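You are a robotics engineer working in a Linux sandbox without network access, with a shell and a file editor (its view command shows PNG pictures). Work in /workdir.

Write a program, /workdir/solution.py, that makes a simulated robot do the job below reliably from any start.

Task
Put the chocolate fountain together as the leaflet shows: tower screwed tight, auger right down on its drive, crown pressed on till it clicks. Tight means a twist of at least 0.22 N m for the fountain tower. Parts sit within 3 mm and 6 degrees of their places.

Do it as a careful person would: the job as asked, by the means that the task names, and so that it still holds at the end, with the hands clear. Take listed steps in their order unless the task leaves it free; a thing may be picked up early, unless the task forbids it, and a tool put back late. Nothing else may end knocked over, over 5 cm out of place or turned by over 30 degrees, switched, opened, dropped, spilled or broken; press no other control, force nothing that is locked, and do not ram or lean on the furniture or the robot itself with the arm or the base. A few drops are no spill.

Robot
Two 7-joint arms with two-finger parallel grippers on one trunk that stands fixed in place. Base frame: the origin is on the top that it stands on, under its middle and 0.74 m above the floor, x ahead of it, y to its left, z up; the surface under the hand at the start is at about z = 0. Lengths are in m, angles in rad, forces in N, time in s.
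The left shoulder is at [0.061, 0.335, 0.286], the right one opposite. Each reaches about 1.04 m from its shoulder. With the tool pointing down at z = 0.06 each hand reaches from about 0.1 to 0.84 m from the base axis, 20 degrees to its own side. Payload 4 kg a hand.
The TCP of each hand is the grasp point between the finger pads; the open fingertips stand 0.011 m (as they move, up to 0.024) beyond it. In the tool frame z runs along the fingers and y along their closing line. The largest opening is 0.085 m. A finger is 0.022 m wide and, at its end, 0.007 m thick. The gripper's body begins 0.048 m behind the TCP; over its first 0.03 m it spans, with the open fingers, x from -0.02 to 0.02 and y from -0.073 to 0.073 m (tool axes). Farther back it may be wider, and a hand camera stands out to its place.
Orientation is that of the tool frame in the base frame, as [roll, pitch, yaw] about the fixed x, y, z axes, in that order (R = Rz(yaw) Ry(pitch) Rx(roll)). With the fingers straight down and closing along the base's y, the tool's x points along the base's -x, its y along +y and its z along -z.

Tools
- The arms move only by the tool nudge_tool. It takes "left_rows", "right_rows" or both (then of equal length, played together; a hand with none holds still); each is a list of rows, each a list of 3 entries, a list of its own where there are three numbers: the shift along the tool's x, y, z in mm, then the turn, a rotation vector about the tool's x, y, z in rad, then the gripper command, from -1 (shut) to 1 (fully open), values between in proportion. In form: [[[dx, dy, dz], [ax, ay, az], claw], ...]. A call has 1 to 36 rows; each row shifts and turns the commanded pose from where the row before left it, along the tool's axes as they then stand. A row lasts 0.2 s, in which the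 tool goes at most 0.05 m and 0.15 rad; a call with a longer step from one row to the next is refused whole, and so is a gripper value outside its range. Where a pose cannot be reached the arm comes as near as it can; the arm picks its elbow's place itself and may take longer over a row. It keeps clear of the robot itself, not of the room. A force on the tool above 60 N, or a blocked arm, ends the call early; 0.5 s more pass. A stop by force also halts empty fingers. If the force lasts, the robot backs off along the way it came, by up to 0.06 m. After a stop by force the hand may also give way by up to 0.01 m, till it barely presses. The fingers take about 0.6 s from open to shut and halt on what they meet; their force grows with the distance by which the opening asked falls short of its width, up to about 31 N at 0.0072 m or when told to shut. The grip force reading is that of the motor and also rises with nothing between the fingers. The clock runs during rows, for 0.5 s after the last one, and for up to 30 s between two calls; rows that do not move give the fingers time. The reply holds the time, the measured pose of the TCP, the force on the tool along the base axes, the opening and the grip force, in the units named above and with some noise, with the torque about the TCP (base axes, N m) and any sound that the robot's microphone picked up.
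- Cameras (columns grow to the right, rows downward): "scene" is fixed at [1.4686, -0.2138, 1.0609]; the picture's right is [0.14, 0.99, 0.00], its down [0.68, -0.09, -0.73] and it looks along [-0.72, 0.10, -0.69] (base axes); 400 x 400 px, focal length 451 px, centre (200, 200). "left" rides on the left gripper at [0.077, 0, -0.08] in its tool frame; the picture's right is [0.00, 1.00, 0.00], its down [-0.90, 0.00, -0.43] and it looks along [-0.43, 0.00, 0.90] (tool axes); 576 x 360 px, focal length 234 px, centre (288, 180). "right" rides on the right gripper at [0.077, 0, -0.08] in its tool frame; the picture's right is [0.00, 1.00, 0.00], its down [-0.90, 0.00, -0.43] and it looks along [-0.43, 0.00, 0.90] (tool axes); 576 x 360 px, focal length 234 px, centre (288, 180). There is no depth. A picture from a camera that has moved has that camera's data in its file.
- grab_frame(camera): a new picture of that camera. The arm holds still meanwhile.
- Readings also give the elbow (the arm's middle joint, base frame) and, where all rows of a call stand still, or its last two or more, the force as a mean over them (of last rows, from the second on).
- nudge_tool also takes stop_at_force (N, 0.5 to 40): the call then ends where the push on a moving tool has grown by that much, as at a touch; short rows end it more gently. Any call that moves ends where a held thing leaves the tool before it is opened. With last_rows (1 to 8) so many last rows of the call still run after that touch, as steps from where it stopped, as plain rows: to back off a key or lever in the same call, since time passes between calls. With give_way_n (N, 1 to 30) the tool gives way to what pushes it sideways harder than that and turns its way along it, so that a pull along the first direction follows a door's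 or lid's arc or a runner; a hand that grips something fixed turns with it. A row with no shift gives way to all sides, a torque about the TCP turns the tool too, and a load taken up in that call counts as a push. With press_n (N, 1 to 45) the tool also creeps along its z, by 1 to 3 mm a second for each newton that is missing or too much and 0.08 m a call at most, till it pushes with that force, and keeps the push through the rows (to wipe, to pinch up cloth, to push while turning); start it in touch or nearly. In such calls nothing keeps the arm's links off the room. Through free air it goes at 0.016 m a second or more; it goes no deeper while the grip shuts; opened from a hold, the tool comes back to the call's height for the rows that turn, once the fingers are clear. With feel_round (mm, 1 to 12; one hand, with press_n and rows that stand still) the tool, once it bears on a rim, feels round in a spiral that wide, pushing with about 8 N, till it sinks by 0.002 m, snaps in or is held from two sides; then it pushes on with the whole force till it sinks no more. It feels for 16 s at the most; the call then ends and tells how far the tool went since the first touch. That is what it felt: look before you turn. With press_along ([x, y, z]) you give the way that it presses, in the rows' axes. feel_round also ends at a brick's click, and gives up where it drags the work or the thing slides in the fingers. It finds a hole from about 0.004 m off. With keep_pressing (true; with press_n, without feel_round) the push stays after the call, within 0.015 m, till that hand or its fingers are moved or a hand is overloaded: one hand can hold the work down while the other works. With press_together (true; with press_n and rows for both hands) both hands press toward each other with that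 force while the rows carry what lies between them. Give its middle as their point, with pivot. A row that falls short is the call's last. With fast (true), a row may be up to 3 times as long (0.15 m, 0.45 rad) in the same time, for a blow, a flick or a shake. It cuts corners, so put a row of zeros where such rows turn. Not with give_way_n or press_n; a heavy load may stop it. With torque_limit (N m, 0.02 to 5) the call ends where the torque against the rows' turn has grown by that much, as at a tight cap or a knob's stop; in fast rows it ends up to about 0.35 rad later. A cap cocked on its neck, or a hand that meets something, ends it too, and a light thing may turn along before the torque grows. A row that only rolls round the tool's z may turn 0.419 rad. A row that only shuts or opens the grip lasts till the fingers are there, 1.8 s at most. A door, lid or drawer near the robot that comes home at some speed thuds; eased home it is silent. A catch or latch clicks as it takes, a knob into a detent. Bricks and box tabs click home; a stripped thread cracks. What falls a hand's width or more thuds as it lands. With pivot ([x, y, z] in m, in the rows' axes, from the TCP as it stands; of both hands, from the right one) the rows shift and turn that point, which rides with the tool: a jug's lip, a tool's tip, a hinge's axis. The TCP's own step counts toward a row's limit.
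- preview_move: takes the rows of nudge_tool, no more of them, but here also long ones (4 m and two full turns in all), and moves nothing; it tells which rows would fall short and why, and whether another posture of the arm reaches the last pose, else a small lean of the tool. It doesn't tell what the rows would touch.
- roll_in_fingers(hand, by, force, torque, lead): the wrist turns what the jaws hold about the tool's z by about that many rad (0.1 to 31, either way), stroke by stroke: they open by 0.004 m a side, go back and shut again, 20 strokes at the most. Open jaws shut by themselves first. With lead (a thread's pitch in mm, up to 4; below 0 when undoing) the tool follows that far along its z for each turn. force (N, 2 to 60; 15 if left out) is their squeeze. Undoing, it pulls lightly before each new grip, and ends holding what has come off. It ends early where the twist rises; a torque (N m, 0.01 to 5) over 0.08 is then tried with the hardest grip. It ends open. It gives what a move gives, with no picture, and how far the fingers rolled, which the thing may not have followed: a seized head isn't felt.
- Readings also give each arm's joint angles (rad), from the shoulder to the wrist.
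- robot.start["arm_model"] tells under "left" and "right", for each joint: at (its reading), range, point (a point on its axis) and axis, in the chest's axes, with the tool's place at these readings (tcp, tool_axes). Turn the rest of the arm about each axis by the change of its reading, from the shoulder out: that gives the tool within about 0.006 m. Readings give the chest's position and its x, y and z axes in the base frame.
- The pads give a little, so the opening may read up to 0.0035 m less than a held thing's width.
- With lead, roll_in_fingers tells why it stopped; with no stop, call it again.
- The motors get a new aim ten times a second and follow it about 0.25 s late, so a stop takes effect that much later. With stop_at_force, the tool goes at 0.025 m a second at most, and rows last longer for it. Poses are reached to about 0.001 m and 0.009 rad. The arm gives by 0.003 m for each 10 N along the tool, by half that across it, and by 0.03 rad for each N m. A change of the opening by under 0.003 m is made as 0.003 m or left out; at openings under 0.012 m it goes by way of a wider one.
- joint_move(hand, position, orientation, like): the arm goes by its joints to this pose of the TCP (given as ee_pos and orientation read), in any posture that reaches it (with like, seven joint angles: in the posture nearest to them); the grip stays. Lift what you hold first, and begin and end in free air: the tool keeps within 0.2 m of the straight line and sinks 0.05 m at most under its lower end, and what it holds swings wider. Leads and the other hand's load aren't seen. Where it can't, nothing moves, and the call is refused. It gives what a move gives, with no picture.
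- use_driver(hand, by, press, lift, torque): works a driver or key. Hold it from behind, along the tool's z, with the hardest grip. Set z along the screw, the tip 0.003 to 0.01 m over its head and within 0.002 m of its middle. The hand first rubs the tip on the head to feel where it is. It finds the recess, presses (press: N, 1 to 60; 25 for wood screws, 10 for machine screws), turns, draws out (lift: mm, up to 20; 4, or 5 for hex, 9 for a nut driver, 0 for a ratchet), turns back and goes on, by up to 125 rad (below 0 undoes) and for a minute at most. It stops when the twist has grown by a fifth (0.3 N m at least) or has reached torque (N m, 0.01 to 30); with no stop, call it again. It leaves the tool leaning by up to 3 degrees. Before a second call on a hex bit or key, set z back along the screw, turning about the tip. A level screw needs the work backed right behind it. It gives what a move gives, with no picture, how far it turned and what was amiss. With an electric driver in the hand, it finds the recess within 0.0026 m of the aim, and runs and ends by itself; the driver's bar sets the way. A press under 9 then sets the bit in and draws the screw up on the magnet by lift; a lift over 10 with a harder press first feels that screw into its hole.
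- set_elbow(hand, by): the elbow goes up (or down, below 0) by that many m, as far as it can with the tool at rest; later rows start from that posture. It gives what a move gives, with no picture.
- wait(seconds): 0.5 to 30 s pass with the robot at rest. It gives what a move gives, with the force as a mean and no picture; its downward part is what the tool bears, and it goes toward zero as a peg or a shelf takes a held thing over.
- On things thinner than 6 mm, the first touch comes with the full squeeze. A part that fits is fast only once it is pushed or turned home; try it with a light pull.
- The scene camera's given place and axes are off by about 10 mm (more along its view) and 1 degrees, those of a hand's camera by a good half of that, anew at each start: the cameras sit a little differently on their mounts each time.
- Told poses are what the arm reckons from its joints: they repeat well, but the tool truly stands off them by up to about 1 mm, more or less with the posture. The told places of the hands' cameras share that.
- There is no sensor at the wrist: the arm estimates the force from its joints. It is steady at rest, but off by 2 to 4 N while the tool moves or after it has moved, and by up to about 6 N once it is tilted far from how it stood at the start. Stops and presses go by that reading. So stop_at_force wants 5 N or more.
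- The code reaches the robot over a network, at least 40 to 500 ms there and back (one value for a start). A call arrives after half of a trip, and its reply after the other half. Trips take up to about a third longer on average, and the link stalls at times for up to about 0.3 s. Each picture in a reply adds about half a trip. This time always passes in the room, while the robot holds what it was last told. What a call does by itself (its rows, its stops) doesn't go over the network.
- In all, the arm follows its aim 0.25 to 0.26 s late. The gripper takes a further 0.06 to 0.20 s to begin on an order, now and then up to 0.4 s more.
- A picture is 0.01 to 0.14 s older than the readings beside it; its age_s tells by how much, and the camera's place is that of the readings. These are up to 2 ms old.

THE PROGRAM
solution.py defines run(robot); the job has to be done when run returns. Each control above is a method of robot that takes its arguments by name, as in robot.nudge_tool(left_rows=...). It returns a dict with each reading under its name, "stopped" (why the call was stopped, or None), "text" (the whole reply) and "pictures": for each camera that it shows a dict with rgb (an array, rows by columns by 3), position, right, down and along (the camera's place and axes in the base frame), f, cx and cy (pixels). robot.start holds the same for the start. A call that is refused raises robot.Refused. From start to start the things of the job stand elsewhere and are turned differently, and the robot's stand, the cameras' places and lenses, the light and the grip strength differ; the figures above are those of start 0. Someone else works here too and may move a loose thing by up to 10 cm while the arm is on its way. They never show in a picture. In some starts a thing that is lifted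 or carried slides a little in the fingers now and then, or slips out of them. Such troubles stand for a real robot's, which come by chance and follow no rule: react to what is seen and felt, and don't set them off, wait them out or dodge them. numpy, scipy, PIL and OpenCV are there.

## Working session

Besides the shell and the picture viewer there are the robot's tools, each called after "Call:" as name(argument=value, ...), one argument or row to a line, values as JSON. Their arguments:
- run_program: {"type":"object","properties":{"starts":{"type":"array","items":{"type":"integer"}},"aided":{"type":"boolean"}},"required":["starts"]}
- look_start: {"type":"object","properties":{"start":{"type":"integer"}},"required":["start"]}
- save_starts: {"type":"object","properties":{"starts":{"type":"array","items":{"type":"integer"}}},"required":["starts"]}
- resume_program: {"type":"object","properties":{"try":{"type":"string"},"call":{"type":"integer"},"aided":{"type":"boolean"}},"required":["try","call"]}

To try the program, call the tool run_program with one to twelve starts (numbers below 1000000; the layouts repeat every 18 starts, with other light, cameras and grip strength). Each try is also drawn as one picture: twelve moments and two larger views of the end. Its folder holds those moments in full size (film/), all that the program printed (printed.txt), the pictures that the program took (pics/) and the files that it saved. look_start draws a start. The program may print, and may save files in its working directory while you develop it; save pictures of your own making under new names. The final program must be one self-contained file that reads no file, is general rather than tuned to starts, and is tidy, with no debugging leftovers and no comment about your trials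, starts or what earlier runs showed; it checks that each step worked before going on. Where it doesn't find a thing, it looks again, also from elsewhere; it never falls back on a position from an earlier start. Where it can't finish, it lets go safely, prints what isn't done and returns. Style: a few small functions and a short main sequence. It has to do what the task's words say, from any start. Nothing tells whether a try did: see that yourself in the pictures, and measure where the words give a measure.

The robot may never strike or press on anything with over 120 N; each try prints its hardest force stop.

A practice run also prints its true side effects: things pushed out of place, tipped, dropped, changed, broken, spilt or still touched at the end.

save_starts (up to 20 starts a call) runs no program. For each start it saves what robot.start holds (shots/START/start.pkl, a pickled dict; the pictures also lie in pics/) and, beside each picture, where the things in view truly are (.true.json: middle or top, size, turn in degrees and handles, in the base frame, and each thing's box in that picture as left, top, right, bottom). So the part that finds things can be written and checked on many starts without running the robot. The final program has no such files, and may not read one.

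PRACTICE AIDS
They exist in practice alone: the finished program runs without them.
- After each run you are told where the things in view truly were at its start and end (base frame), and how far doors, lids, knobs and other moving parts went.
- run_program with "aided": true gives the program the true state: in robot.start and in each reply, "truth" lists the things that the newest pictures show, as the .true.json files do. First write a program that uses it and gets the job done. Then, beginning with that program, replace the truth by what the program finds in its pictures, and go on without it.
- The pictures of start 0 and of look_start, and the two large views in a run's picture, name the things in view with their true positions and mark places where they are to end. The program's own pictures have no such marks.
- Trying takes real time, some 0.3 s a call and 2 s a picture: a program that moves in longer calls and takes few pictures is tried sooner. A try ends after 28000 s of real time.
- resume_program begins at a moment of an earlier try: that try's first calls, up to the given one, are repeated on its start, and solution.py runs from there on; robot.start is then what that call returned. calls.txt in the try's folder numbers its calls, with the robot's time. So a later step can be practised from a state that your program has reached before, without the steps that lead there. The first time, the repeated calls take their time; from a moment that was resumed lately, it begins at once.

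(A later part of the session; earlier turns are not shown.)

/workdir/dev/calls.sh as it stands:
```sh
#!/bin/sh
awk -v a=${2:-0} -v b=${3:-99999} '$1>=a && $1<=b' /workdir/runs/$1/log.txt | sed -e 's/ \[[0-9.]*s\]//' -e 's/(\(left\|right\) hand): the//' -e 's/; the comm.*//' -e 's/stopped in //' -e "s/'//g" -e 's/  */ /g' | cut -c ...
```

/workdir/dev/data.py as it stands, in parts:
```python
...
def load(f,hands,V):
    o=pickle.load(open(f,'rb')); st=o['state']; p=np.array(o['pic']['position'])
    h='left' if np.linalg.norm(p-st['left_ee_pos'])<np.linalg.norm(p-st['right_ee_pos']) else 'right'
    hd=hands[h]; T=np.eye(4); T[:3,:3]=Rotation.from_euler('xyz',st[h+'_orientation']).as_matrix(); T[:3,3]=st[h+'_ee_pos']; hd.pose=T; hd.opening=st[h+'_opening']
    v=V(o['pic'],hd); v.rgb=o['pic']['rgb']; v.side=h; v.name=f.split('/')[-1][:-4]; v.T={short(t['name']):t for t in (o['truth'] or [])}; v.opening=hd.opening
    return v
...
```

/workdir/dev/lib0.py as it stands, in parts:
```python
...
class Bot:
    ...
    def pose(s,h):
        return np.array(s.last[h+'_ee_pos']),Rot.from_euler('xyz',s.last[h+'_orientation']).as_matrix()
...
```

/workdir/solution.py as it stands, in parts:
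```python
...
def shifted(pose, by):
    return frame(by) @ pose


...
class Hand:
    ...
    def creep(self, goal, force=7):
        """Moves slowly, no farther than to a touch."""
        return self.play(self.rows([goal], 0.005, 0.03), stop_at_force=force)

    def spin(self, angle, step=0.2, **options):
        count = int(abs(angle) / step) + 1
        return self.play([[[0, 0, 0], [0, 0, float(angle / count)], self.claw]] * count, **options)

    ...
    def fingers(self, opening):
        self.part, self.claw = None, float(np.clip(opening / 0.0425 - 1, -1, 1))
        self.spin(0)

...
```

Call:
run_program(
  starts=[8,17,13,4],
  aided=true,
)

```text
start 8: the program ran to its end; ended at 641 s after 344 calls; force stops 0; side effects: none; picture: runs/017_start8/film.png
truly, at the start (base frame, m): chocolate fountain base middle [0.47, -0.053, 0.051], turned -159.0 degrees; fountain basin middle [0.686, -0.307, 0.029], turned -92.0 degrees; fountain auger middle [0.117, 0.117, 0.093], turned 135.0 degrees; large fountain tier middle [0.336, 0.091, 0.027], turned 135.0 degrees; medium fountain tier middle [0.266, 0.221, 0.025], turned 135.0 degrees; small fountain tier middle [0.23, -0.03, 0.023], turned 14.0 degrees; fountain tower middle [0.18, 0.06, 0.088], turned 135.0 degrees; fountain crown middle [0.206, 0.125, 0.023], turned 135.0 degrees; fountain parts board middle [0.251, 0.103, 0.011], turned 135.0 degrees
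truly, at the end (base frame, m): chocolate fountain base middle [0.47, -0.053, 0.051], turned -159.0 degrees; fountain basin middle [0.47, -0.054, 0.093], turned -72.0 degrees; fountain auger middle [0.47, -0.053, 0.175], turned 120.0 degrees; large fountain tier middle [0.47, -0.053, 0.131], turned 156.0 degrees; medium fountain tier middle [0.47, -0.054, 0.17], turned 169.0 degrees; small fountain tier middle [0.47, -0.054, 0.205], turned 45.0 degrees; fountain tower middle [0.47, -0.053, 0.156], turned 105.0 degrees; fountain crown middle [0.47, -0.053, 0.241], turned 136.0 degrees; fountain leaflet middle [0.43, -0.467, 0.133], turned 126.0 degrees
The fountain is put together.

start 17: the program ran to its end; ended at 1351 s after 857 calls; force stops 0; side effects: none; picture: runs/017_start17/film.png
truly, at the start (base frame, m): chocolate fountain base middle [0.488, -0.058, 0.051], turned 142.0 degrees; fountain basin middle [0.667, -0.327, 0.029], turned -48.0 degrees; fountain auger middle [0.114, 0.11, 0.093], turned 136.0 degrees; large fountain tier middle [0.377, 0.11, 0.027], turned 107.0 degrees; medium fountain tier middle [0.185, 0.265, 0.022], turned 56.0 degrees; small fountain tier middle [0.259, -0.014, 0.023], turned 136.0 degrees; fountain tower middle [0.179, 0.055, 0.088], turned 136.0 degrees; fountain crown middle [0.203, 0.121, 0.023], turned 136.0 degrees; fountain parts board middle [0.249, 0.099, 0.011], turned 136.0 degrees
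truly, at the end (base frame, m): chocolate fountain base middle [0.49, -0.056, 0.051], turned 140.0 degrees; fountain basin middle [0.489, -0.056, 0.093], turned -17.0 degrees; fountain auger middle [0.114, 0.11, 0.093], turned 136.0 degrees; large fountain tier middle [0.377, 0.11, 0.027], turned 107.0 degrees; medium fountain tier middle [0.185, 0.265, 0.022], turned 56.0 degrees; small fountain tier middle [0.259, -0.014, 0.023], turned 136.0 degrees; fountain tower middle [0.49, -0.056, 0.156], turned 107.0 degrees; fountain crown middle [0.203, 0.121, 0.023], turned 136.0 degrees; fountain leaflet middle [0.439, -0.465, 0.133], turned 134.0 degrees
Stopped: the tower could not be put in its place. Not done: tower, auger, large tier, medium tier, small tier, crown

start 13: the program ran to its end; ended at 596 s after 311 calls; force stops 0; side effects: none; picture: runs/017_start13/film.png
truly, at the start (base frame, m): chocolate fountain base middle [0.427, -0.099, 0.051], turned 136.0 degrees; fountain basin middle [0.664, -0.348, 0.029], turned 53.0 degrees; fountain auger middle [0.081, 0.081, 0.093], turned 135.0 degrees; large fountain tier middle [0.344, 0.068, 0.027], turned 152.0 degrees; medium fountain tier middle [0.258, 0.214, 0.023], turned -61.0 degrees; small fountain tier middle [0.234, -0.037, 0.023], turned 159.0 degrees; fountain tower middle [0.145, 0.025, 0.088], turned 135.0 degrees; fountain crown middle [0.17, 0.09, 0.023], turned 135.0 degrees; basin board middle [0.609, -0.327, 0.004], turned 132.0 degrees; fountain parts board middle [0.216, 0.067, 0.011], turned 135.0 degrees; fountain leaflet middle [0.421, -0.544, 0.133], turned 140.0 degrees
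truly, at the end (base frame, m): chocolate fountain base middle [0.428, -0.098, 0.051], turned 135.0 degrees; fountain basin middle [0.428, -0.097, 0.093], turned 58.0 degrees; fountain auger middle [0.428, -0.098, 0.175], turned 121.0 degrees; large fountain tier middle [0.428, -0.097, 0.131], turned 160.0 degrees; medium fountain tier middle [0.427, -0.098, 0.17], turned -46.0 degrees; small fountain tier middle [0.428, -0.098, 0.205], turned 172.0 degrees; fountain tower middle [0.428, -0.098, 0.156], turned 123.0 degrees; fountain crown middle [0.428, -0.098, 0.241], turned 117.0 degrees; fountain leaflet middle [0.421, -0.544, 0.133], turned 140.0 degrees
The fountain is put together.

start 4: the program ran to its end; ended at 793 s after 341 calls; force stops 0; side effects: none; picture: runs/017_start4/film.png
truly, at the start (base frame, m): chocolate fountain base middle [0.446, -0.087, 0.051], turned -161.0 degrees; fountain basin middle [0.697, -0.301, 0.029], turned 4.0 degrees; fountain auger middle [0.113, 0.108, 0.093], turned 135.0 degrees; large fountain tier middle [0.357, 0.094, 0.027], turned 43.0 degrees; medium fountain tier middle [0.277, 0.251, 0.024], turned -58.0 degrees; small fountain tier middle [0.254, -0.02, 0.023], turned 135.0 degrees; fountain tower middle [0.179, 0.031, 0.032], turned -168.0 degrees; fountain crown middle [0.203, 0.116, 0.023], turned 135.0 degrees; fountain parts board middle [0.248, 0.093, 0.011], turned 135.0 degrees
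truly, at the end (base frame, m): chocolate fountain base middle [0.446, -0.087, 0.051], turned -160.0 degrees; fountain basin middle [0.446, -0.087, 0.093], turned -1.0 degrees; fountain auger middle [0.446, -0.087, 0.175], turned 124.0 degrees; large fountain tier middle [0.446, -0.087, 0.131], turned 65.0 degrees; medium fountain tier middle [0.447, -0.087, 0.17], turned -59.0 degrees; small fountain tier middle [0.446, -0.087, 0.205], turned 159.0 degrees; fountain tower middle [0.446, -0.087, 0.156], turned 66.0 degrees; fountain crown middle [0.446, -0.087, 0.241], turned 134.0 degrees; fountain leaflet middle [0.408, -0.474, 0.133], turned 146.0 degrees
The fountain is put together.
```

```bash
cd /workdir; dev/calls.sh 017_start17 130 330 215 | grep -v "scan\|look p" | head -90
```

```text
 130 #67 r 1 (586.6,-180.5,318.6) op85.3 q1=0.2 q7=-0.2 el0.63 
 132 #69 r 3 (540.7,-250.6,319.6) op85.3 q1=0.1 q7=-0.0 el0.67 
 132 choose_grip basin right lean 18 x-head 37
 143 #72 r 1 (540.8,-250.0,319.3) op34.3 q1=0.1 q7=-0.0 el0.67 
 147 #73 r 12 (606.5,-249.1,107.2) op34.3 q1=0.2 q7=-0.0 el0.60 
 147 close_look (665.9,-326.1,8.0) t0.0 ERR(-1.1,0.9,-0.5) tt0 0.78 0.31 0.73
 151 #75 r 11 (611.5,-253.0,51.9) op34.3 q1=0.2 q7=-0.1 el0.58 F[0.7, -1.0, 1.4] Tz-0.04 {stop_at_force: 8} 
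 152 MOVED basin [0.667, -0.327, 0.029] [0.672, -0.323, 0.029] t 0
 152 #76 r 1 (611.6,-253.4,52.0) op4.4 q1=0.2 q7=-0.1 el0.58 
 154 #77 r 1 (611.2,-253.3,81.7) op4.4 q1=0.2 q7=-0.0 el0.59 rel[7, 80, 51] t1 z35 
 157 #79 r 11 (531.3,-111.3,186.0) op4.4 q1=0.4 q7=0.2 el0.65 rel[7, 81, 51] t1 z139 
 157 measure_held (6.0,72.9,72.0) ax(1.0,31.2,-95.0) ERR(-1.2,0.7,-1.4) tt1 0.31 0.73 0.55
 157 track_fountain moved 0.2 (486.5,-57.8) ERR(-1.5,0.2,-0.5) tt0 0.73 0.55 0.74
 162 #81 r 8 (400.4,-26.7,166.0) op4.4 q1=0.7 q7=-0.2 el0.66 rel[7, 81, 51] t0 z122 
 162 measure_held (6.6,72.6,71.2) ax(1.0,31.6,-94.9) ERR(-1.2,0.7,-0.0) tt0 0.55 0.74 0.57
 165 #83 r 1 (400.7,-27.5,160.8) op4.4 q1=0.7 q7=-0.2 el0.66 rel[7, 80, 52] t0 z116 
 167 #84 r 5 (400.2,-26.7,137.1) op4.4 q1=0.7 q7=-0.3 el0.65 F[1.7, -1.7, -1.3] Tz0.07 {stop_at_force: 6} rel[6, 80, 51] t0 z93 
 168 #85 r 5 (399.7,-27.4,115.4) op4.4 q1=0.8 q7=-0.3 el0.64 F[1.5, -1.6, 3.6] Tz-0.01 {stop_at_force: 6} rel[6, 81, 50] t1 z71 
 168 lower True (486.3,-58.0,71.3) t0.3
 170 #86 r 1 (399.3,-27.4,115.5) op34.0 q1=0.8 q7=-0.3 el0.64 rel[6, 81, 51] t0 z72 
 172 #87 r 2 (379.0,-19.5,180.4) op34.0 q1=0.7 q7=-0.2 el0.67 
 172 on_fountain basin (485.8,-58.3,71.4) t0.0 ERR(-1.2,0.7,-1.1) tt0 0.57 0.62 0.63
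 172 install basin DONE [0.072, 0.113]
 172 choose_grip tower right lean 0 x-head 54
 176 #90 r 1 (379.1,-19.6,180.1) op52.0 q1=0.7 q7=-0.2 el0.67 
 179 #91 r 13 (178.6,55.6,220.3) op52.0 q1=0.9 q7=-0.5 el0.68 
 179 close_look (178.3,55.5,8.0) t0.0 ERR(-0.7,0.5,-0.0) tt0 0.56 0.36 0.57
 183 #93 r 11 (179.6,55.2,166.8) op52.0 q1=0.9 q7=-0.6 el0.67 F[1.9, 0.6, 2.0] Tz0.07 {stop_at_force: 8} 
 185 #94 r 1 (179.6,55.1,166.8) op31.6 q1=0.9 q7=-0.5 el0.67 
 187 #95 r 2 (179.3,54.5,196.8) op31.3 q1=0.9 q7=-0.5 el0.68 rel[-1, 0, 79] t0 z38 
 190 #97 r 12 (374.2,63.4,293.4) op31.3 q1=0.7 q7=-0.3 el0.65 rel[-1, 0, 79] t0 z134 
 190 measure_held (-1.5,-1.2,160.0) ax(0.1,0.1,-100.0) ERR(-1.4,0.4,-0.6) tt0 0.36 0.57 0.54
 190 track_fountain moved 0.4 (486.2,-58.1) ERR(-1.8,-0.1,-0.5) tt0 0.57 0.54 0.60
 194 #99 r 8 (487.9,-58.1,293.5) op31.3 q1=0.4 q7=0.1 el0.65 rel[-1, 1, 79] t0 z134 
 194 measure_held (-1.1,-1.0,161.0) ax(-0.0,-0.1,-100.0) ERR(-1.5,0.0,-1.5) tt0 0.54 0.60 0.60
 197 #101 r 1 (488.1,-58.0,288.2) op31.3 q1=0.4 q7=0.1 el0.65 rel[0, 0, 79] t0 z129 
 199 #102 r 7 (487.2,-58.3,253.2) op31.3 q1=0.4 q7=0.1 el0.65 F[2.7, -2.4, -1.4] Tz0.04 {stop_at_force: 6} rel[-1, 0, 79] t0 z94 
 201 #103 r 3 (488.3,-57.6,244.6) op31.3 q1=0.4 q7=0.0 el0.65 F[4.6, 1.1, 1.6] Tz0.04 {stop_at_force: 6} rel[-1, 0, 80] t0 z85 
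 201 lower True (487.2,-57.3,83.6) t0.2
 202 #104 r 1 (487.1,-58.7,244.7) op50.0 q1=0.4 q7=0.1 el0.65 rel[1, 1, 80] t0 z85 
 203 #105 r 2 (487.6,-58.7,314.1) op50.0 q1=0.4 q7=0.1 el0.66 
 203 track_fountain moved 1.2 (485.1,-58.5) ERR(-2.9,-0.5,-0.5) tt0 0.60 0.60 0.52
 203 on_fountain tower (485.5,-58.3,81.7) t0.0 ERR(-2.5,-0.3,-3.3) tt0 0.60 0.52 0.61
 206 #108 r 4 (485.2,-58.1,292.9) op50.0 q1=0.4 q7=-0.1 el0.65 
 207 #109 r 1 (485.1,-58.0,293.2) op50.0 q1=0.4 q7=-0.1 el0.66 
 207 track_fountain moved 0.4 (485.4,-58.8) ERR(-2.6,-0.8,-0.5) tt0 0.52 0.61 0.48
 211 #111 r 11 (484.8,-58.5,292.5) op50.0 q1=0.1 q7=1.9 el0.64 
 214 #112 r 10 (485.4,-57.8,242.8) op50.0 q1=0.1 q7=1.9 el0.63 F[0.3, 0.0, -0.1] Tz0.16 {stop_at_force: 7} 
 216 #113 r 1 (485.5,-57.5,242.8) op31.6 q1=0.1 q7=1.9 el0.63 
 224 #114 r 36 (487.6,-60.0,240.5) op31.6 q1=0.7 q7=-1.9 el0.65 F[2.9, -4.1, 7.7] Tz-0.01 {press_n: 8, torque_limit: 0.35} rel[-2, 0, 78] t0 z83 
 226 #115 r 1 (487.6,-60.2,240.5) op50.0 q1=0.7 q7=-1.9 el0.65 rel[-2, 0, 78] t0 z83 
 231 #116 r 20 (486.2,-57.8,235.6) op50.0 q1=0.2 q7=1.7 el0.63 
 232 #117 r 2 (485.3,-58.2,243.1) op50.0 q1=0.2 q7=1.7 el0.63 F[1.8, 0.6, 1.5] Tz-0.03 {stop_at_force: 7} 
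 234 #118 r 1 (485.9,-57.3,243.3) op32.0 q1=0.2 q7=1.7 el0.63 
 242 #119 r 36 (489.0,-57.7,242.1) op32.0 q1=0.5 q7=-0.2 el0.65 F[6.1, 1.5, 6.5] Tz-0.03 {press_n: 8, torque_limit: 0.35} rel[-1, 0, 80] t0 z82 
 250 #120 r 35 (487.1,-60.1,240.7) op32.0 q1=0.8 q7=-2.1 el0.65 F[1.0, -5.6, 7.2] Tz-0.07 {press_n: 8, torque_limit: 0.35} rel[-1, 0, 80] t0 z81 
 252 #121 r 1 (487.0,-60.2,240.6) op50.3 q1=0.8 q7=-2.1 el0.65 rel[-2, 0, 80] t0 z81 
 257 #122 r 21 (484.8,-58.6,235.0) op50.3 q1=0.2 q7=1.7 el0.63 
 258 #123 r 2 (485.7,-58.6,243.2) op50.3 q1=0.2 q7=1.7 el0.63 F[0.3, -0.6, -0.4] Tz-0.06 {stop_at_force: 7} 
 259 #124 r 1 (486.2,-57.9,243.4) op31.6 q1=0.2 q7=1.7 el0.63 
 268 #125 r 36 (488.3,-58.0,241.3) op31.6 q1=0.5 q7=-0.2 el0.65 F[4.3, -0.7, 7.3] Tz-0.07 {press_n: 8, torque_limit: 0.35} rel[-1, 1, 81] t0 z80 
 277 #126 r 35 (487.1,-59.0,239.7) op30.9 q1=0.8 q7=-2.1 el0.65 F[3.2, -2.0, 7.7] Tz-0.01 {press_n: 8, torque_limit: 0.35} rel[0, 0, 81] t0 z79 
 279 #127 r 1 (487.1,-59.1,239.6) op50.7 q1=0.8 q7=-2.1 el0.65 rel[0, 0, 81] t0 z79 
 284 #128 r 21 (486.1,-58.4,235.2) op50.3 q1=0.2 q7=1.7 el0.63 
 285 #129 r 2 (484.8,-58.2,243.3) op50.3 q1=0.2 q7=1.7 el0.63 F[-0.2, -0.4, 1.6] Tz-0.13 {stop_at_force: 7} 
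 287 #130 r 1 (485.4,-57.7,243.6) op30.9 q1=0.2 q7=1.7 el0.63 
 299 #131 r 36 (489.1,-58.3,241.9) op30.9 q1=0.5 q7=-0.2 el0.65 F[6.0, -1.7, 10.5] Tz-0.04 {press_n: 8, torque_limit: 0.35} rel[-2, 0, 84] t0 z78 
 308 #132 r 35 (486.9,-60.9,240.7) op30.9 q1=0.8 q7=-2.1 el0.65 F[1.5, -4.8, 8.3] Tz0.15 {press_n: 8, torque_limit: 0.35} rel[-2, -1, 84] t0 z77 
 310 #133 r 1 (486.9,-61.0,240.6) op50.3 q1=0.8 q7=-2.1 el0.65 rel[-3, -1, 84] t0 z77 
 315 #134 r 21 (485.2,-57.7,236.7) op50.3 q1=0.2 q7=1.7 el0.63 
 316 #135 r 2 (485.0,-58.0,243.3) op50.3 q1=0.2 q7=1.7 el0.64 F[2.3, -1.1, -1.0] Tz-0.11 {stop_at_force: 7} 
 318 #136 r 1 (485.3,-57.6,243.3) op30.9 q1=0.2 q7=1.7 el0.64 
 328 #137 r 36 (489.0,-58.4,242.1) op30.9 q1=0.5 q7=-0.2 el0.65 F[6.9, -0.7, 8.6] Tz0.02 {press_n: 8, torque_limit: 0.35} rel[-3, 0, 86] t0 z76 
 330 #138 r 35 (487.6,-59.2,241.6) op31.6 q1=0.5 q7=-0.5 el0.65 F[0.6, 0.8, 0.1] Tz-0.03 {press_n: 8, torque_limit: 0.35} rel[-1, 0, 86] t0 z76 STOP row 7 torque grew by the amount asked
```

```bash
cd /workdir; for r in 017_start8 017_start13 017_start4; do echo == $r; grep "TROUBLE\|REFUSED\|install\|joint_move\|MOVED" runs/$r/log.txt | cut -c1-140| head -32;  grep "press_n': 20\|torque grew" runs/$r/log.txt | sed -e 's/([0-9.,-]*) op/op/' -e 's/rel\[[^]]*\]//' -e 's/(right hand).*//' | cut -c1-150; done
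```

```text
== 017_start8
   9   #2 joint_move right [-0.288, 0.213, 0.066, 1.255, -0.019, 1.677, 0.037] 
  18   #4 joint_move left [-0.293, 0.211, 0.047, 1.258, -0.005, 1.672, 0.024] 
  52   #28 joint_move left [-0.295, 0.215, 0.051, 1.253, -0.012, 1.679, 0.026] 
  87   #54 joint_move right [-0.311, 0.215, 0.031, 1.253, -0.007, 1.676, 0.026] 
 106   #62 joint_move left [-0.361, 0.216, -0.035, 1.25, 0.003, 1.677, 0.009] 
 130    MOVED basin [0.686, -0.307, 0.029] [0.692, -0.304, 0.03] t 1
 146 install basin DONE [0.072, 0.113] [20.9s]
 341 install tower DONE [0.076, 0.236] [4.3s]
 378 install auger DONE [0.09, 0.26] [7.2s]
 383   #223 joint_move right [-0.304, 0.213, 0.045, 1.253, -0.014, 1.674, 0.028] 
 420 install large tier DONE [0.112, 0.149] [2.4s]
 450 install medium tier DONE [0.153, 0.186] [2.4s]
 492 install small tier DONE [0.19, 0.219] [6.4s]
 525   #292 joint_move left [-0.288, 0.213, 0.059, 1.253, -0.012, 1.677, 0.024] 
 552   #301 joint_move right [-0.291, 0.211, 0.056, 1.255, -0.01, 1.674, 0.023] 
 579   #309 joint_move left [-0.314, 0.215, 0.028, 1.251, -0.007, 1.679, 0.019] 
 633 install crown DONE [0.226, 0.256] [72.8s]
 641   #344 joint_move right [-0.337, 0.216, -0.003, 1.248, 0.0, 1.681, 0.017] 
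 268   #135 r 35 op32.0 q1=0.5 q7=-0.3 el0.65 F[1.0, -1.8, 0.5] Tz-0.11 {'press_n': 8, 'torque_limit': 0.35}   t0 z76 STOP stopped in row 3 
 269   #136 r 1 op32.0 q1=0.5 q7=-0.3 el0.65 F[-1.8, -3.7, 10.8] Tz0.01 {'press_n': 20}   t0 z76  
 270   #137 r 1 op32.0 q1=0.5 q7=-0.3 el0.66 F[-4.0, -5.2, 15.4] Tz0.07 {'press_n': 20}   t0 z76  
 270   #138 r 1 op32.0 q1=0.5 q7=-0.3 el0.66 F[-3.8, -4.8, 19.2] Tz-0.04 {'press_n': 20}   t0 z76  
 271   #139 r 1 op32.0 q1=0.5 q7=-0.4 el0.66 F[-1.1, -5.5, 16.6] Tz0.04 {'press_n': 20}   t0 z76  
 272   #140 r 1 op32.0 q1=0.5 q7=-0.4 el0.65 F[-0.7, -5.4, 18.3] Tz0.08 {'press_n': 20}   t0 z76  
 273   #141 r 1 op31.7 q1=0.5 q7=-0.4 el0.65 F[-1.7, -3.8, 17.9] Tz0.07 {'press_n': 20}   t0 z76  
 274   #142 r 1 op31.7 q1=0.5 q7=-0.4 el0.66 F[-1.4, -3.7, 18.6] Tz0.02 {'press_n': 20}   t0 z76  
 275   #143 r 1 op31.7 q1=0.5 q7=-0.4 el0.66 F[-0.9, -3.9, 16.9] Tz0.01 {'press_n': 20}   t0 z76  
 283   #148 r 36 op31.0 q1=0.2 q7=1.7 el0.64 F[2.2, -1.6, 0.0] Tz-0.40 {'press_n': 8, 'torque_limit': 0.35}   t0 z76 STOP stopped in row 3 
 284   #149 r 1 op31.0 q1=0.2 q7=1.7 el0.64 F[0.9, -4.0, 10.9] Tz0.11 {'press_n': 20}   t0 z76  
 285   #150 r 1 op31.0 q1=0.2 q7=1.7 el0.64 F[0.1, -5.1, 16.3] Tz0.23 {'press_n': 20}   t0 z76  
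 286   #151 r 1 op31.0 q1=0.2 q7=1.7 el0.64 F[0.1, -4.8, 18.6] Tz0.41 {'press_n': 20}   t0 z76  
 287   #152 r 1 op31.3 q1=0.2 q7=1.7 el0.64 F[-1.7, -4.9, 20.9] Tz0.29 {'press_n': 20}   t0 z76  
 288   #153 r 1 op31.3 q1=0.2 q7=1.7 el0.64 F[-1.4, -4.4, 18.8] Tz0.26 {'press_n': 20}   t0 z76  
 288   #154 r 1 op31.3 q1=0.2 q7=1.7 el0.64 F[-2.1, -4.8, 19.6] Tz0.26 {'press_n': 20}   t0 z76  
 289   #155 r 1 op31.7 q1=0.2 q7=1.7 el0.64 F[-2.5, -4.8, 18.5] Tz0.27 {'press_n': 20}   t0 z76  
 290   #156 r 1 op31.7 q1=0.2 q7=1.7 el0.64 F[-3.7, -6.1, 19.6] Tz0.18 {'press_n': 20}   t0 z76  
 297   #161 r 36 op32.0 q1=0.2 q7=2.0 el0.64 F[-1.8, -2.8, -0.2] Tz-0.38 {'press_n': 8, 'torque_limit': 0.35}   t0 z76 STOP stopped in row 3 
 297   #162 r 1 op32.0 q1=0.2 q7=2.0 el0.63 F[-2.7, -4.6, 10.4] Tz0.15 {'press_n': 20}   t0 z76  
 298   #163 r 1 op32.0 q1=0.2 q7=2.0 el0.64 F[-4.4, -5.8, 15.5] Tz0.08 {'press_n': 20}   t0 z76  
 299   #164 r 1 op32.0 q1=0.2 q7=1.9 el0.64 F[-4.0, -5.2, 17.5] Tz0.03 {'press_n': 20}   t0 z76  
 300   #165 r 1 op32.0 q1=0.2 q7=1.9 el0.64 F[-4.1, -6.0, 19.1] Tz-0.03 {'press_n': 20}   t0 z76  
 301   #166 r 1 op32.0 q1=0.2 q7=1.9 el0.64 F[-4.0, -4.8, 17.6] Tz-0.09 {'press_n': 20}   t0 z76  
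 302   #167 r 1 op32.0 q1=0.2 q7=1.9 el0.64 F[-3.8, -4.9, 17.7] Tz-0.14 {'press_n': 20}   t0 z76  
 303   #168 r 1 op32.0 q1=0.2 q7=1.9 el0.64 F[-4.6, -5.2, 20.5] Tz-0.03 {'press_n': 20}   t0 z76  
 303   #169 r 1 op31.7 q1=0.2 q7=1.9 el0.64 F[-5.2, -4.8, 18.1] Tz0.00 {'press_n': 20}   t0 z76  
 309   #174 r 36 op31.7 q1=0.1 q7=2.1 el0.63 F[-1.0, 0.2, 1.5] Tz-0.20 {'press_n': 8, 'torque_limit': 0.35}   t0 z76 STOP stopped in row 2 
 310   #175 r 1 op31.7 q1=0.1 q7=2.1 el0.63 F[-2.2, -2.1, 12.3] Tz0.27 {'press_n': 20}   t0 z76  
 311   #176 r 1 op31.7 q1=0.2 q7=2.0 el0.64 F[-2.2, -3.8, 15.4] Tz0.27 {'press_n': 20}   t0 z76  
 312   #177 r 1 op32.0 q1=0.1 q7=2.0 el0.64 F[-2.3, -4.0, 18.2] Tz0.16 {'press_n': 20}   t0 z76  
 313   #178 r 1 op32.0 q1=0.2 q7=2.0 el0.63 F[-2.4, -3.9, 18.9] Tz0.05 {'press_n': 20}   t0 z76  
 314   #179 r 1 op32.0 q1=0.2 q7=2.0 el0.64 F[-3.0, -5.6, 19.0] Tz0.10 {'press_n': 20}   t0 z76  
 314   #180 r 1 op32.0 q1=0.2 q7=2.0 el0.64 F[-2.4, -5.7, 18.0] Tz0.05 {'press_n': 20}   t0 z76  
 315   #181 r 1 op32.0 q1=0.2 q7=2.0 el0.64 F[-1.7, -5.7, 17.9] Tz0.11 {'press_n': 20}   t0 z76  
 316   #182 r 1 op32.0 q1=0.2 q7=2.0 el0.64 F[-1.1, -7.1, 17.8] Tz0.14 {'press_n': 20}   t0 z76  
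 334   #194 r 36 op31.0 q1=0.2 q7=1.7 el0.64 F[2.0, -2.0, 1.8] Tz-0.35 {'press_n': 8, 'torque_limit': 0.35}   t0 z76 STOP stopped in row 3 
 334   #195 r 1 op31.0 q1=0.2 q7=1.7 el0.64 F[0.8, -4.1, 12.7] Tz0.19 {'press_n': 20}   t0 z76  
 335   #196 r 1 op31.0 q1=0.2 q7=1.7 el0.64 F[-0.4, -5.1, 17.9] Tz0.33 {'press_n': 20}   t0 z76  
 336   #197 r 1 op31.3 q1=0.2 q7=1.7 el0.64 F[0.6, -5.7, 17.6] Tz0.46 {'press_n': 20}   t0 z76  
== 017_start13
   9   #2 joint_move right [-0.326, 0.213, 0.009, 1.255, -0.002, 1.674, 0.016] 
  19   #4 joint_move left [-0.318, 0.213, 0.021, 1.255, -0.005, 1.674, 0.019] 
  49   #29 joint_move left [-0.323, 0.211, 0.017, 1.258, -0.005, 1.672, 0.019] 
  81   #55 joint_move right [-0.293, 0.215, 0.058, 1.253, -0.017, 1.679, 0.028] 
 100   #63 joint_move left [-0.344, 0.215, -0.012, 1.253, 0.002, 1.674, 0.014] 
 123    MOVED basin [0.664, -0.348, 0.029] [0.661, -0.353, 0.029] t 1
 138 install basin DONE [0.072, 0.113] [21.1s]
 265 install tower DONE [0.076, 0.236] [3.5s]
 269   #144 joint_move right [-0.311, 0.213, 0.03, 1.253, -0.005, 1.676, 0.024] 
 287   #152 joint_move left [-0.361, 0.211, -0.033, 1.257, 0.003, 1.67, 0.007] 
 322 install auger DONE [0.09, 0.26] [12.6s]
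 327   #172 joint_move right [-0.333, 0.213, 0.0, 1.255, 0.0, 1.674, 0.014] 
 358 install large tier DONE [0.112, 0.149] [2.4s]
 388 install medium tier DONE [0.153, 0.186] [2.9s]
 405   #218 joint_move left [-0.298, 0.209, 0.045, 1.258, -0.009, 1.67, 0.024] 
 418   #227 joint_move right [-0.323, 0.211, 0.017, 1.257, -0.009, 1.672, 0.023] 
 454 install small tier DONE [0.19, 0.219] [15.3s]
 486   #259 joint_move left [-0.284, 0.213, 0.07, 1.253, -0.017, 1.679, 0.038] 
 511   #268 joint_move right [-0.312, 0.209, 0.031, 1.258, -0.012, 1.67, 0.023] 
 536   #276 joint_move left [-0.283, 0.215, 0.066, 1.253, -0.012, 1.677, 0.03] 
 588 install crown DONE [0.226, 0.256] [70.6s]
 596   #311 joint_move right [-0.34, 0.216, -0.01, 1.25, 0.002, 1.679, 0.012] 
 260   #136 r 35 op30.8 q1=0.4 q7=-0.3 el0.68 F[-0.6, 3.3, -1.4] Tz-0.38 {'press_n': 8, 'torque_limit': 0.35}   t0 z76 STOP stopped in row 4 
 261   #137 r 1 op30.8 q1=0.4 q7=-0.3 el0.68 F[-2.9, 0.8, 10.0] Tz0.01 {'press_n': 20}   t0 z76  
 262   #138 r 1 op30.8 q1=0.4 q7=-0.3 el0.68 F[-4.6, -1.1, 17.1] Tz0.51 {'press_n': 20}   t0 z76  
== 017_start4
   9   #2 joint_move right [-0.281, 0.211, 0.072, 1.257, -0.014, 1.674, 0.03] 
  18   #4 joint_move left [-0.347, 0.213, -0.019, 1.253, 0.007, 1.674, 0.009] 
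  48   #29 joint_move left [-0.332, 0.213, 0.003, 1.253, -0.002, 1.674, 0.016] 
  78   #55 joint_move right [-0.293, 0.213, 0.052, 1.253, -0.009, 1.676, 0.024] 
  97   #63 joint_move left [-0.354, 0.213, -0.023, 1.255, -0.002, 1.672, 0.016] 
 119    MOVED basin [0.697, -0.301, 0.029] [0.697, -0.306, 0.029] t 1
 136 install basin DONE [0.072, 0.113] [20.7s]
 142   #90 joint_move right [-0.305, 0.215, 0.044, 1.251, -0.012, 1.676, 0.024] 
 183   #98 joint_move left [-0.325, 0.213, 0.016, 1.255, -0.007, 1.672, 0.019] 
 223   #107 joint_move right [-0.295, 0.211, 0.049, 1.257, -0.01, 1.672, 0.028] 
 262   #115 joint_move left [-0.321, 0.211, 0.019, 1.257, -0.007, 1.674, 0.023] 
 301   #123 joint_move right [-0.276, 0.215, 0.079, 1.253, -0.016, 1.677, 0.033] 
 376   #137 joint_move left [-0.29, 0.213, 0.054, 1.255, -0.009, 1.676, 0.021] 
 416   #145 joint_move right [-0.333, 0.216, 0.0, 1.253, -0.002, 1.677, 0.017] 
 452   #164 joint_move left [-0.333, 0.211, 0.002, 1.257, 0.0, 1.672, 0.019] 
 588 install tower DONE [0.076, 0.236] [253.6s]
 622 install auger DONE [0.09, 0.26] [7.3s]
 627   #254 joint_move right [-0.29, 0.209, 0.063, 1.258, -0.017, 1.672, 0.035] 
 678 install large tier DONE [0.112, 0.149] [2.5s]
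 709 install medium tier DONE [0.153, 0.186] [2.9s]
 734 install small tier DONE [0.19, 0.219] [2.5s]
 743   #313 joint_move left [-0.333, 0.211, 0.0, 1.258, 0.002, 1.669, 0.016] 
 784 install crown DONE [0.226, 0.256] [14.5s]
 793   #341 joint_move right [-0.335, 0.213, 0.003, 1.253, -0.005, 1.676, 0.019] 
 554   #200 r 35 op30.7 q1=0.4 q7=-0.3 el0.67 F[-1.7, 2.6, -0.6] Tz-0.42 {'press_n': 8, 'torque_limit': 0.35}   t0 z76 STOP stopped in row 3 
 555   #201 r 1 op30.7 q1=0.4 q7=-0.3 el0.67 F[-3.7, -0.1, 10.6] Tz0.14 {'press_n': 20}   t0 z76  
 556   #202 r 1 op30.7 q1=0.4 q7=-0.3 el0.67 F[-3.8, -1.1, 14.8] Tz0.35 {'press_n': 20}   t0 z76  
 556   #203 r 1 op31.2 q1=0.4 q7=-0.3 el0.67 F[-4.6, -2.8, 17.5] Tz0.37 {'press_n': 20}   t0 z76  
 557   #204 r 1 op31.2 q1=0.4 q7=-0.3 el0.67 F[-5.9, -3.0, 19.7] Tz0.35 {'press_n': 20}   t0 z76  
 558   #205 r 1 op31.2 q1=0.4 q7=-0.3 el0.67 F[-5.5, -4.2, 21.0] Tz0.37 {'press_n': 20}   t0 z76  
 559   #206 r 1 op31.2 q1=0.4 q7=-0.3 el0.67 F[-5.4, -4.1, 20.4] Tz0.43 {'press_n': 20}   t0 z76  
 559   #207 r 1 op31.2 q1=0.4 q7=-0.3 el0.67 F[-6.4, -3.6, 22.0] Tz0.43 {'press_n': 20}   t0 z76  
 560   #208 r 1 op31.5 q1=0.5 q7=-0.4 el0.67 F[-4.0, -3.0, 18.7] Tz0.41 {'press_n': 20}   t0 z76  
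 568   #213 r 36 op32.0 q1=0.1 q7=1.8 el0.66 F[0.5, -2.6, -1.3] Tz-0.63 {'press_n': 8, 'torque_limit': 0.35}   t0 z76 STOP stopped in row 2 
 569   #214 r 1 op32.0 q1=0.1 q7=1.8 el0.66 F[-1.6, -5.1, 10.1] Tz-0.19 {'press_n': 20}   t0 z76  
 570   #215 r 1 op32.0 q1=0.1 q7=1.8 el0.66 F[-2.6, -5.1, 16.1] Tz0.01 {'press_n': 20}   t0 z76  
 570   #216 r 1 op32.0 q1=0.1 q7=1.8 el0.66 F[-4.6, -4.9, 17.1] Tz0.08 {'press_n': 20}   t0 z76  
 571   #217 r 1 op31.5 q1=0.1 q7=1.8 el0.66 F[-3.4, -5.2, 20.2] Tz0.09 {'press_n': 20}   t0 z76  
 572   #218 r 1 op31.5 q1=0.1 q7=1.7 el0.66 F[-1.1, -3.9, 18.2] Tz0.08 {'press_n': 20}   t0 z76  
 573   #219 r 1 op31.5 q1=0.1 q7=1.7 el0.66 F[-4.1, -4.3, 18.8] Tz0.03 {'press_n': 20}   t0 z76  
 574   #220 r 1 op31.5 q1=0.1 q7=1.7 el0.66 F[-4.0, -4.9, 20.6] Tz-0.02 {'press_n': 20}   t0 z76  
 574   #221 r 1 op31.5 q1=0.1 q7=1.7 el0.66 F[-4.2, -4.5, 18.5] Tz0.05 {'press_n': 20}   t0 z76  
 581   #226 r 36 op30.7 q1=0.0 q7=2.1 el0.65 F[-1.3, 1.8, -1.4] Tz-0.18 {'press_n': 8, 'torque_limit': 0.35}   t0 z76 STOP stopped in row 2 
 582   #227 r 1 op30.7 q1=0.0 q7=2.1 el0.65 F[-3.0, -1.1, 10.1] Tz0.14 {'press_n': 20}   t0 z76  
 582   #228 r 1 op31.2 q1=0.0 q7=2.0 el0.65 F[-4.1, -2.6, 15.2] Tz0.51 {'press_n': 20}   t0 z76  
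```

```bash
cd /workdir; dev/calls.sh 017_start17 329 470 200 | grep "press_n" | sed -e 's/([0-9.,-]*) op/op/' | cut -c1-140 | head -50; python - <<'E'
import pickle
o=pickle.load(open('/workdir/runs/017_start17/p106.pkl','rb')); print(o['T']['tower']); print(o['T']['base'])
E
```

```text
 330 #138 r 35 op31.6 q1=0.5 q7=-0.5 el0.65 F[0.6, 0.8, 0.1] Tz-0.03 {press_n: 8, torque_limit: 0.35} rel[-1, 0, 86] t0 z76 STOP row 7 torqu
 331 #139 r 1 op31.6 q1=0.5 q7=-0.5 el0.65 F[-3.3, -1.9, 10.2] Tz0.31 {press_n: 20} rel[-2, 0, 85] t0 z76 
 332 #140 r 1 op31.6 q1=0.5 q7=-0.6 el0.65 F[-2.7, -3.1, 15.5] Tz0.17 {press_n: 20} rel[-2, 0, 85] t0 z76 
 333 #141 r 1 op31.6 q1=0.5 q7=-0.6 el0.65 F[-2.6, -3.2, 15.9] Tz0.21 {press_n: 20} rel[-1, 0, 84] t0 z76 
 334 #142 r 1 op31.6 q1=0.5 q7=-0.6 el0.65 F[-2.0, -3.6, 16.0] Tz0.15 {press_n: 20} rel[-1, 0, 82] t0 z76 
 336 #143 r 1 op31.6 q1=0.5 q7=-0.6 el0.65 F[-2.5, -2.7, 16.8] Tz0.07 {press_n: 20} rel[-2, 0, 80] t0 z76 
 337 #144 r 1 op31.6 q1=0.5 q7=-0.6 el0.65 F[-1.7, -1.4, 17.6] Tz0.15 {press_n: 20} rel[-2, 1, 80] t0 z76 
 338 #145 r 1 op32.0 q1=0.5 q7=-0.6 el0.65 F[-1.5, -0.6, 17.8] Tz0.16 {press_n: 20} rel[-2, 0, 79] t0 z76 
 339 #146 r 1 op32.0 q1=0.5 q7=-0.6 el0.65 F[-1.7, -0.9, 18.6] Tz0.23 {press_n: 20} rel[-2, 0, 78] t0 z76 
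 352 #151 r 36 op30.9 q1=0.2 q7=1.4 el0.64 F[0.2, -0.5, -1.1] Tz0.08 {press_n: 8, torque_limit: 0.35} rel[-1, 0, 84] t0 z76 STOP row 10 torq
 353 #152 r 1 op31.3 q1=0.2 q7=1.4 el0.64 F[-1.5, -2.4, 9.5] Tz0.37 {press_n: 20} rel[-1, 0, 84] t0 z76 
 354 #153 r 1 op31.3 q1=0.2 q7=1.4 el0.64 F[-3.1, -4.4, 14.9] Tz0.29 {press_n: 20} rel[-1, -1, 83] t0 z76 
 355 #154 r 1 op31.3 q1=0.2 q7=1.3 el0.64 F[-2.1, -4.5, 16.2] Tz0.25 {press_n: 20} rel[-2, 1, 82] t0 z76 
 356 #155 r 1 op31.3 q1=0.2 q7=1.3 el0.64 F[-3.9, -4.7, 16.6] Tz0.23 {press_n: 20} rel[-1, -1, 80] t0 z76 
 357 #156 r 1 op31.6 q1=0.2 q7=1.3 el0.64 F[-3.5, -4.3, 16.5] Tz0.24 {press_n: 20} rel[-1, 0, 79] t0 z76 
 358 #157 r 1 op31.6 q1=0.2 q7=1.3 el0.64 F[-4.5, -4.3, 17.7] Tz0.16 {press_n: 20} rel[-1, -1, 77] t0 z76 
 360 #158 r 1 op31.6 q1=0.2 q7=1.3 el0.64 F[-4.7, -3.9, 17.2] Tz0.19 {press_n: 20} rel[-1, 0, 76] t0 z76 
 361 #159 r 1 op31.6 q1=0.2 q7=1.3 el0.64 F[-4.3, -3.8, 18.1] Tz0.25 {press_n: 20} rel[-1, 0, 75] t0 z76 
 370 #164 r 36 op30.9 q1=0.2 q7=1.8 el0.63 F[0.2, -0.6, 0.1] Tz0.00 {press_n: 8, torque_limit: 0.35} rel[-2, 1, 86] t0 z76 STOP row 5 torque
 371 #165 r 1 op30.9 q1=0.2 q7=1.8 el0.63 F[-1.3, -2.4, 10.0] Tz0.36 {press_n: 20} rel[-2, 0, 86] t0 z76 
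 372 #166 r 1 op31.3 q1=0.2 q7=1.8 el0.63 F[-3.7, -2.7, 16.4] Tz0.33 {press_n: 20} rel[-1, 0, 86] t0 z76 
 373 #167 r 1 op31.3 q1=0.2 q7=1.8 el0.63 F[-3.6, -3.3, 18.3] Tz0.20 {press_n: 20} rel[-1, 1, 85] t0 z76 
 374 #168 r 1 op31.3 q1=0.2 q7=1.8 el0.63 F[-3.1, -3.7, 16.6] Tz0.16 {press_n: 20} rel[0, 0, 84] t0 z76 
 376 #169 r 1 op31.3 q1=0.2 q7=1.8 el0.63 F[-3.5, -4.0, 17.4] Tz0.18 {press_n: 20} rel[0, 1, 83] t0 z76 
 377 #170 r 1 op31.6 q1=0.2 q7=1.8 el0.63 F[-3.3, -3.6, 17.7] Tz0.18 {press_n: 20} rel[-1, 1, 82] t0 z76 
 378 #171 r 1 op31.6 q1=0.2 q7=1.8 el0.63 F[-2.9, -3.7, 18.6] Tz0.21 {press_n: 20} rel[0, 1, 81] t0 z76 
 379 #172 r 1 op31.6 q1=0.2 q7=1.7 el0.63 F[-2.5, -3.5, 15.9] Tz0.22 {press_n: 20} rel[0, 0, 80] t0 z76 
 388 #177 r 36 op31.3 q1=0.2 q7=1.8 el0.63 F[0.7, 1.0, 1.2] Tz-0.01 {press_n: 8, torque_limit: 0.35} rel[-2, 0, 86] t0 z76 STOP row 6 torque
 389 #178 r 1 op31.3 q1=0.2 q7=1.8 el0.63 F[-1.1, -0.8, 11.6] Tz0.27 {press_n: 20} rel[-2, 0, 86] t0 z76 
 390 #179 r 1 op31.3 q1=0.2 q7=1.8 el0.63 F[-2.7, -1.5, 16.0] Tz0.17 {press_n: 20} rel[-1, 0, 85] t0 z76 
 391 #180 r 1 op31.3 q1=0.2 q7=1.8 el0.63 F[-3.5, -1.5, 17.5] Tz0.12 {press_n: 20} rel[-1, 0, 84] t0 z76 
 392 #181 r 1 op31.6 q1=0.2 q7=1.8 el0.63 F[-3.6, -3.0, 16.4] Tz0.26 {press_n: 20} rel[0, 0, 83] t0 z76 
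 393 #182 r 1 op31.6 q1=0.2 q7=1.8 el0.63 F[-4.6, -2.6, 16.8] Tz0.22 {press_n: 20} rel[-1, 0, 82] t0 z76 
 394 #183 r 1 op31.6 q1=0.2 q7=1.8 el0.63 F[-4.4, -3.4, 16.1] Tz0.22 {press_n: 20} rel[-1, 0, 81] t0 z76 
 395 #184 r 1 op31.6 q1=0.2 q7=1.7 el0.63 F[-4.0, -3.4, 18.1] Tz0.10 {press_n: 20} rel[0, 0, 79] t0 z76 
 396 #185 r 1 op31.6 q1=0.2 q7=1.7 el0.63 F[-2.5, -2.2, 17.7] Tz0.16 {press_n: 20} rel[0, 0, 79] t0 z76 
 419 #197 r 36 op31.3 q1=0.2 q7=1.4 el0.64 F[0.4, -2.4, 0.6] Tz0.07 {press_n: 8, torque_limit: 0.35} rel[-2, 1, 84] t0 z76 STOP row 12 torqu
 420 #198 r 1 op31.3 q1=0.2 q7=1.4 el0.64 F[-0.8, -3.9, 10.7] Tz0.35 {press_n: 20} rel[-2, 1, 84] t0 z76 
 421 #199 r 1 op31.3 q1=0.2 q7=1.3 el0.64 F[-0.7, -4.8, 16.1] Tz0.31 {press_n: 20} rel[-2, 0, 83] t0 z76 
 422 #200 r 1 op31.3 q1=0.2 q7=1.3 el0.64 F[-1.4, -5.0, 17.7] Tz0.28 {press_n: 20} rel[-2, 0, 83] t0 z76 
 424 #201 r 1 op31.6 q1=0.2 q7=1.3 el0.64 F[-3.2, -4.1, 17.2] Tz0.19 {press_n: 20} rel[-2, 0, 81] t0 z76 
 425 #202 r 1 op31.6 q1=0.2 q7=1.3 el0.64 F[-2.8, -2.4, 19.0] Tz0.24 {press_n: 20} rel[-2, 1, 81] t0 z76 
 426 #203 r 1 op31.6 q1=0.2 q7=1.3 el0.64 F[-3.0, -3.3, 18.2] Tz0.27 {press_n: 20} rel[-2, 0, 80] t0 z76 
 427 #204 r 1 op31.6 q1=0.2 q7=1.3 el0.64 F[-2.7, -4.1, 18.0] Tz0.13 {press_n: 20} rel[-2, 0, 79] t0 z76 
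 428 #205 r 1 op31.6 q1=0.3 q7=1.3 el0.64 F[-2.8, -3.7, 17.2] Tz0.26 {press_n: 20} rel[-2, 1, 78] t0 z76 
 437 #210 r 36 op31.3 q1=0.2 q7=1.8 el0.63 F[-0.5, -0.8, 0.4] Tz0.02 {press_n: 8, torque_limit: 0.35} rel[-1, 1, 86] t0 z76 STOP row 5 torqu
 438 #211 r 1 op31.3 q1=0.2 q7=1.8 el0.63 F[-1.9, -1.8, 10.9] Tz0.31 {press_n: 20} rel[-1, 1, 86] t0 z76 
 439 #212 r 1 op31.3 q1=0.2 q7=1.8 el0.63 F[-1.9, -2.9, 14.4] Tz0.32 {press_n: 20} rel[0, 0, 85] t0 z76 
 441 #213 r 1 op31.3 q1=0.2 q7=1.8 el0.63 F[-2.5, -2.9, 16.1] Tz0.34 {press_n: 20} rel[0, 0, 84] t0 z76 
 442 #214 r 1 op31.6 q1=0.2 q7=1.8 el0.63 F[-2.5, -2.9, 16.2] Tz0.29 {press_n: 20} rel[0, 0, 82] t0 z76 
{'name': 'fountain tower', 'centre': [0.488, -0.058, 0.165], 'size': [0.053, 0.053, 0.16], 'yaw': 120.0, 'tilt': 0, 'foot_top_z': [0.085, 0.245]}
{'name': 'chocolate fountain base', 'centre': [0.488, -0.058, 0.051], 'size': [0.15, 0.15, 0.101], 'yaw': 142.0, 'tilt': 0, 'foot_top_z': [0.0, 0.101]}
```

```bash
cd /workdir; cat > dev/x1.py <<'E'
def run(robot):
    h=Hand(robot,'right'); h.claw=-1.0; f=open('log.txt','w',buffering=1); last={}
    orig=robot.nudge_tool
    def show(tag):
        o=robot.nudge_tool(right_rows=[[[0,0,0],[0,0,0],h.claw]]) if tag.startswith('!') else last['o']
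        t=o['truth']; t=t.get('things',[]) if isinstance(t,dict) else t
        T={x['name']:x for x in t}
        print(tag,'yaw %.1f'%np.degrees(o['right_orientation'][2]),'z%.1f'%(1000*o['right_ee_pos'][2]),'op%.1f'%(1000*o['right_opening']),'g',o['right_finger_force'],'F',o['right_contact_force'],'T',o['right_torque'],'tw',T['fountain tower']['yaw'],'base',T['chocolate fountain base']['yaw'],o.get('heard',''),(o['stopped'] or '')[:60],file=f)
    rd=h.read
    def read(o): last['o']=o; rd(o)
    h.read=read
    show('!start')
    for k in range(14): h.spin(0.04); show('A%d'%k)
    h.fingers(0.05); show('open'); axis=np.array([0.4875,-0.058])
    h.spin(-1.0); show('back'); h.creep(shifted(h.pose,np.r_[axis,0.243]-h.pose[:3,3]))
    for k in range(3): h.spin(0.03); show('free%d'%k)
    h.fingers(0); show('shut')
    for k in range(20): h.spin(0.03); show('B%d'%k)
    h.fingers(0.058); show('open'); h.spin(-0.7); h.creep(shifted(h.pose,np.r_[axis,0.208]-h.pose[:3,3])); show('low')
    for k in range(3): h.spin(0.03); show('free%d'%k)
    h.fingers(0); show('shut')
    for k in range(20): h.spin(0.03); show('C%d'%k)
    h.fingers(0.058); show('open')
    o=robot.roll_in_fingers(hand='right',by=1.0,torque=0.3,lead=3); h.read(o); show('roll'); print(o['text'][:900],file=f)
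E
cat src/[a-c]_*.py dev/x1.py > solution.py
```

```text
(no output)
```

Call:
resume_program(
  try="017_start17",
  call=137,
  aided=true,
)

```text
start 17: the program ran to its end; ended at 423 s after 71 calls; force stops 0; side effects: none; picture: runs/018_start17/film.png
truly, at the start (base frame, m): chocolate fountain base middle [0.488, -0.058, 0.051], turned 142.0 degrees; fountain basin middle [0.667, -0.327, 0.029], turned -48.0 degrees; fountain auger middle [0.114, 0.11, 0.093], turned 136.0 degrees; large fountain tier middle [0.377, 0.11, 0.027], turned 107.0 degrees; medium fountain tier middle [0.185, 0.265, 0.022], turned 56.0 degrees; small fountain tier middle [0.259, -0.014, 0.023], turned 136.0 degrees; fountain tower middle [0.179, 0.055, 0.088], turned 136.0 degrees; fountain crown middle [0.203, 0.121, 0.023], turned 136.0 degrees; fountain parts board middle [0.249, 0.099, 0.011], turned 136.0 degrees
truly, at the end (base frame, m): chocolate fountain base middle [0.484, -0.059, 0.051], turned 135.0 degrees; fountain basin middle [0.483, -0.059, 0.093], turned -22.0 degrees; fountain auger middle [0.114, 0.11, 0.093], turned 136.0 degrees; large fountain tier middle [0.377, 0.11, 0.027], turned 107.0 degrees; medium fountain tier middle [0.185, 0.265, 0.022], turned 56.0 degrees; small fountain tier middle [0.259, -0.014, 0.023], turned 136.0 degrees; fountain tower middle [0.484, -0.059, 0.156], turned 105.0 degrees; fountain crown middle [0.203, 0.121, 0.023], turned 136.0 degrees; fountain parts board middle [0.249, 0.099, 0.011], turned 136.0 degrees; basin board middle [0.656, -0.293, 0.004], turned 125.0 degrees; fountain leaflet middle [0.439, -0.465, 0.133], turned 134.0 degrees
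```

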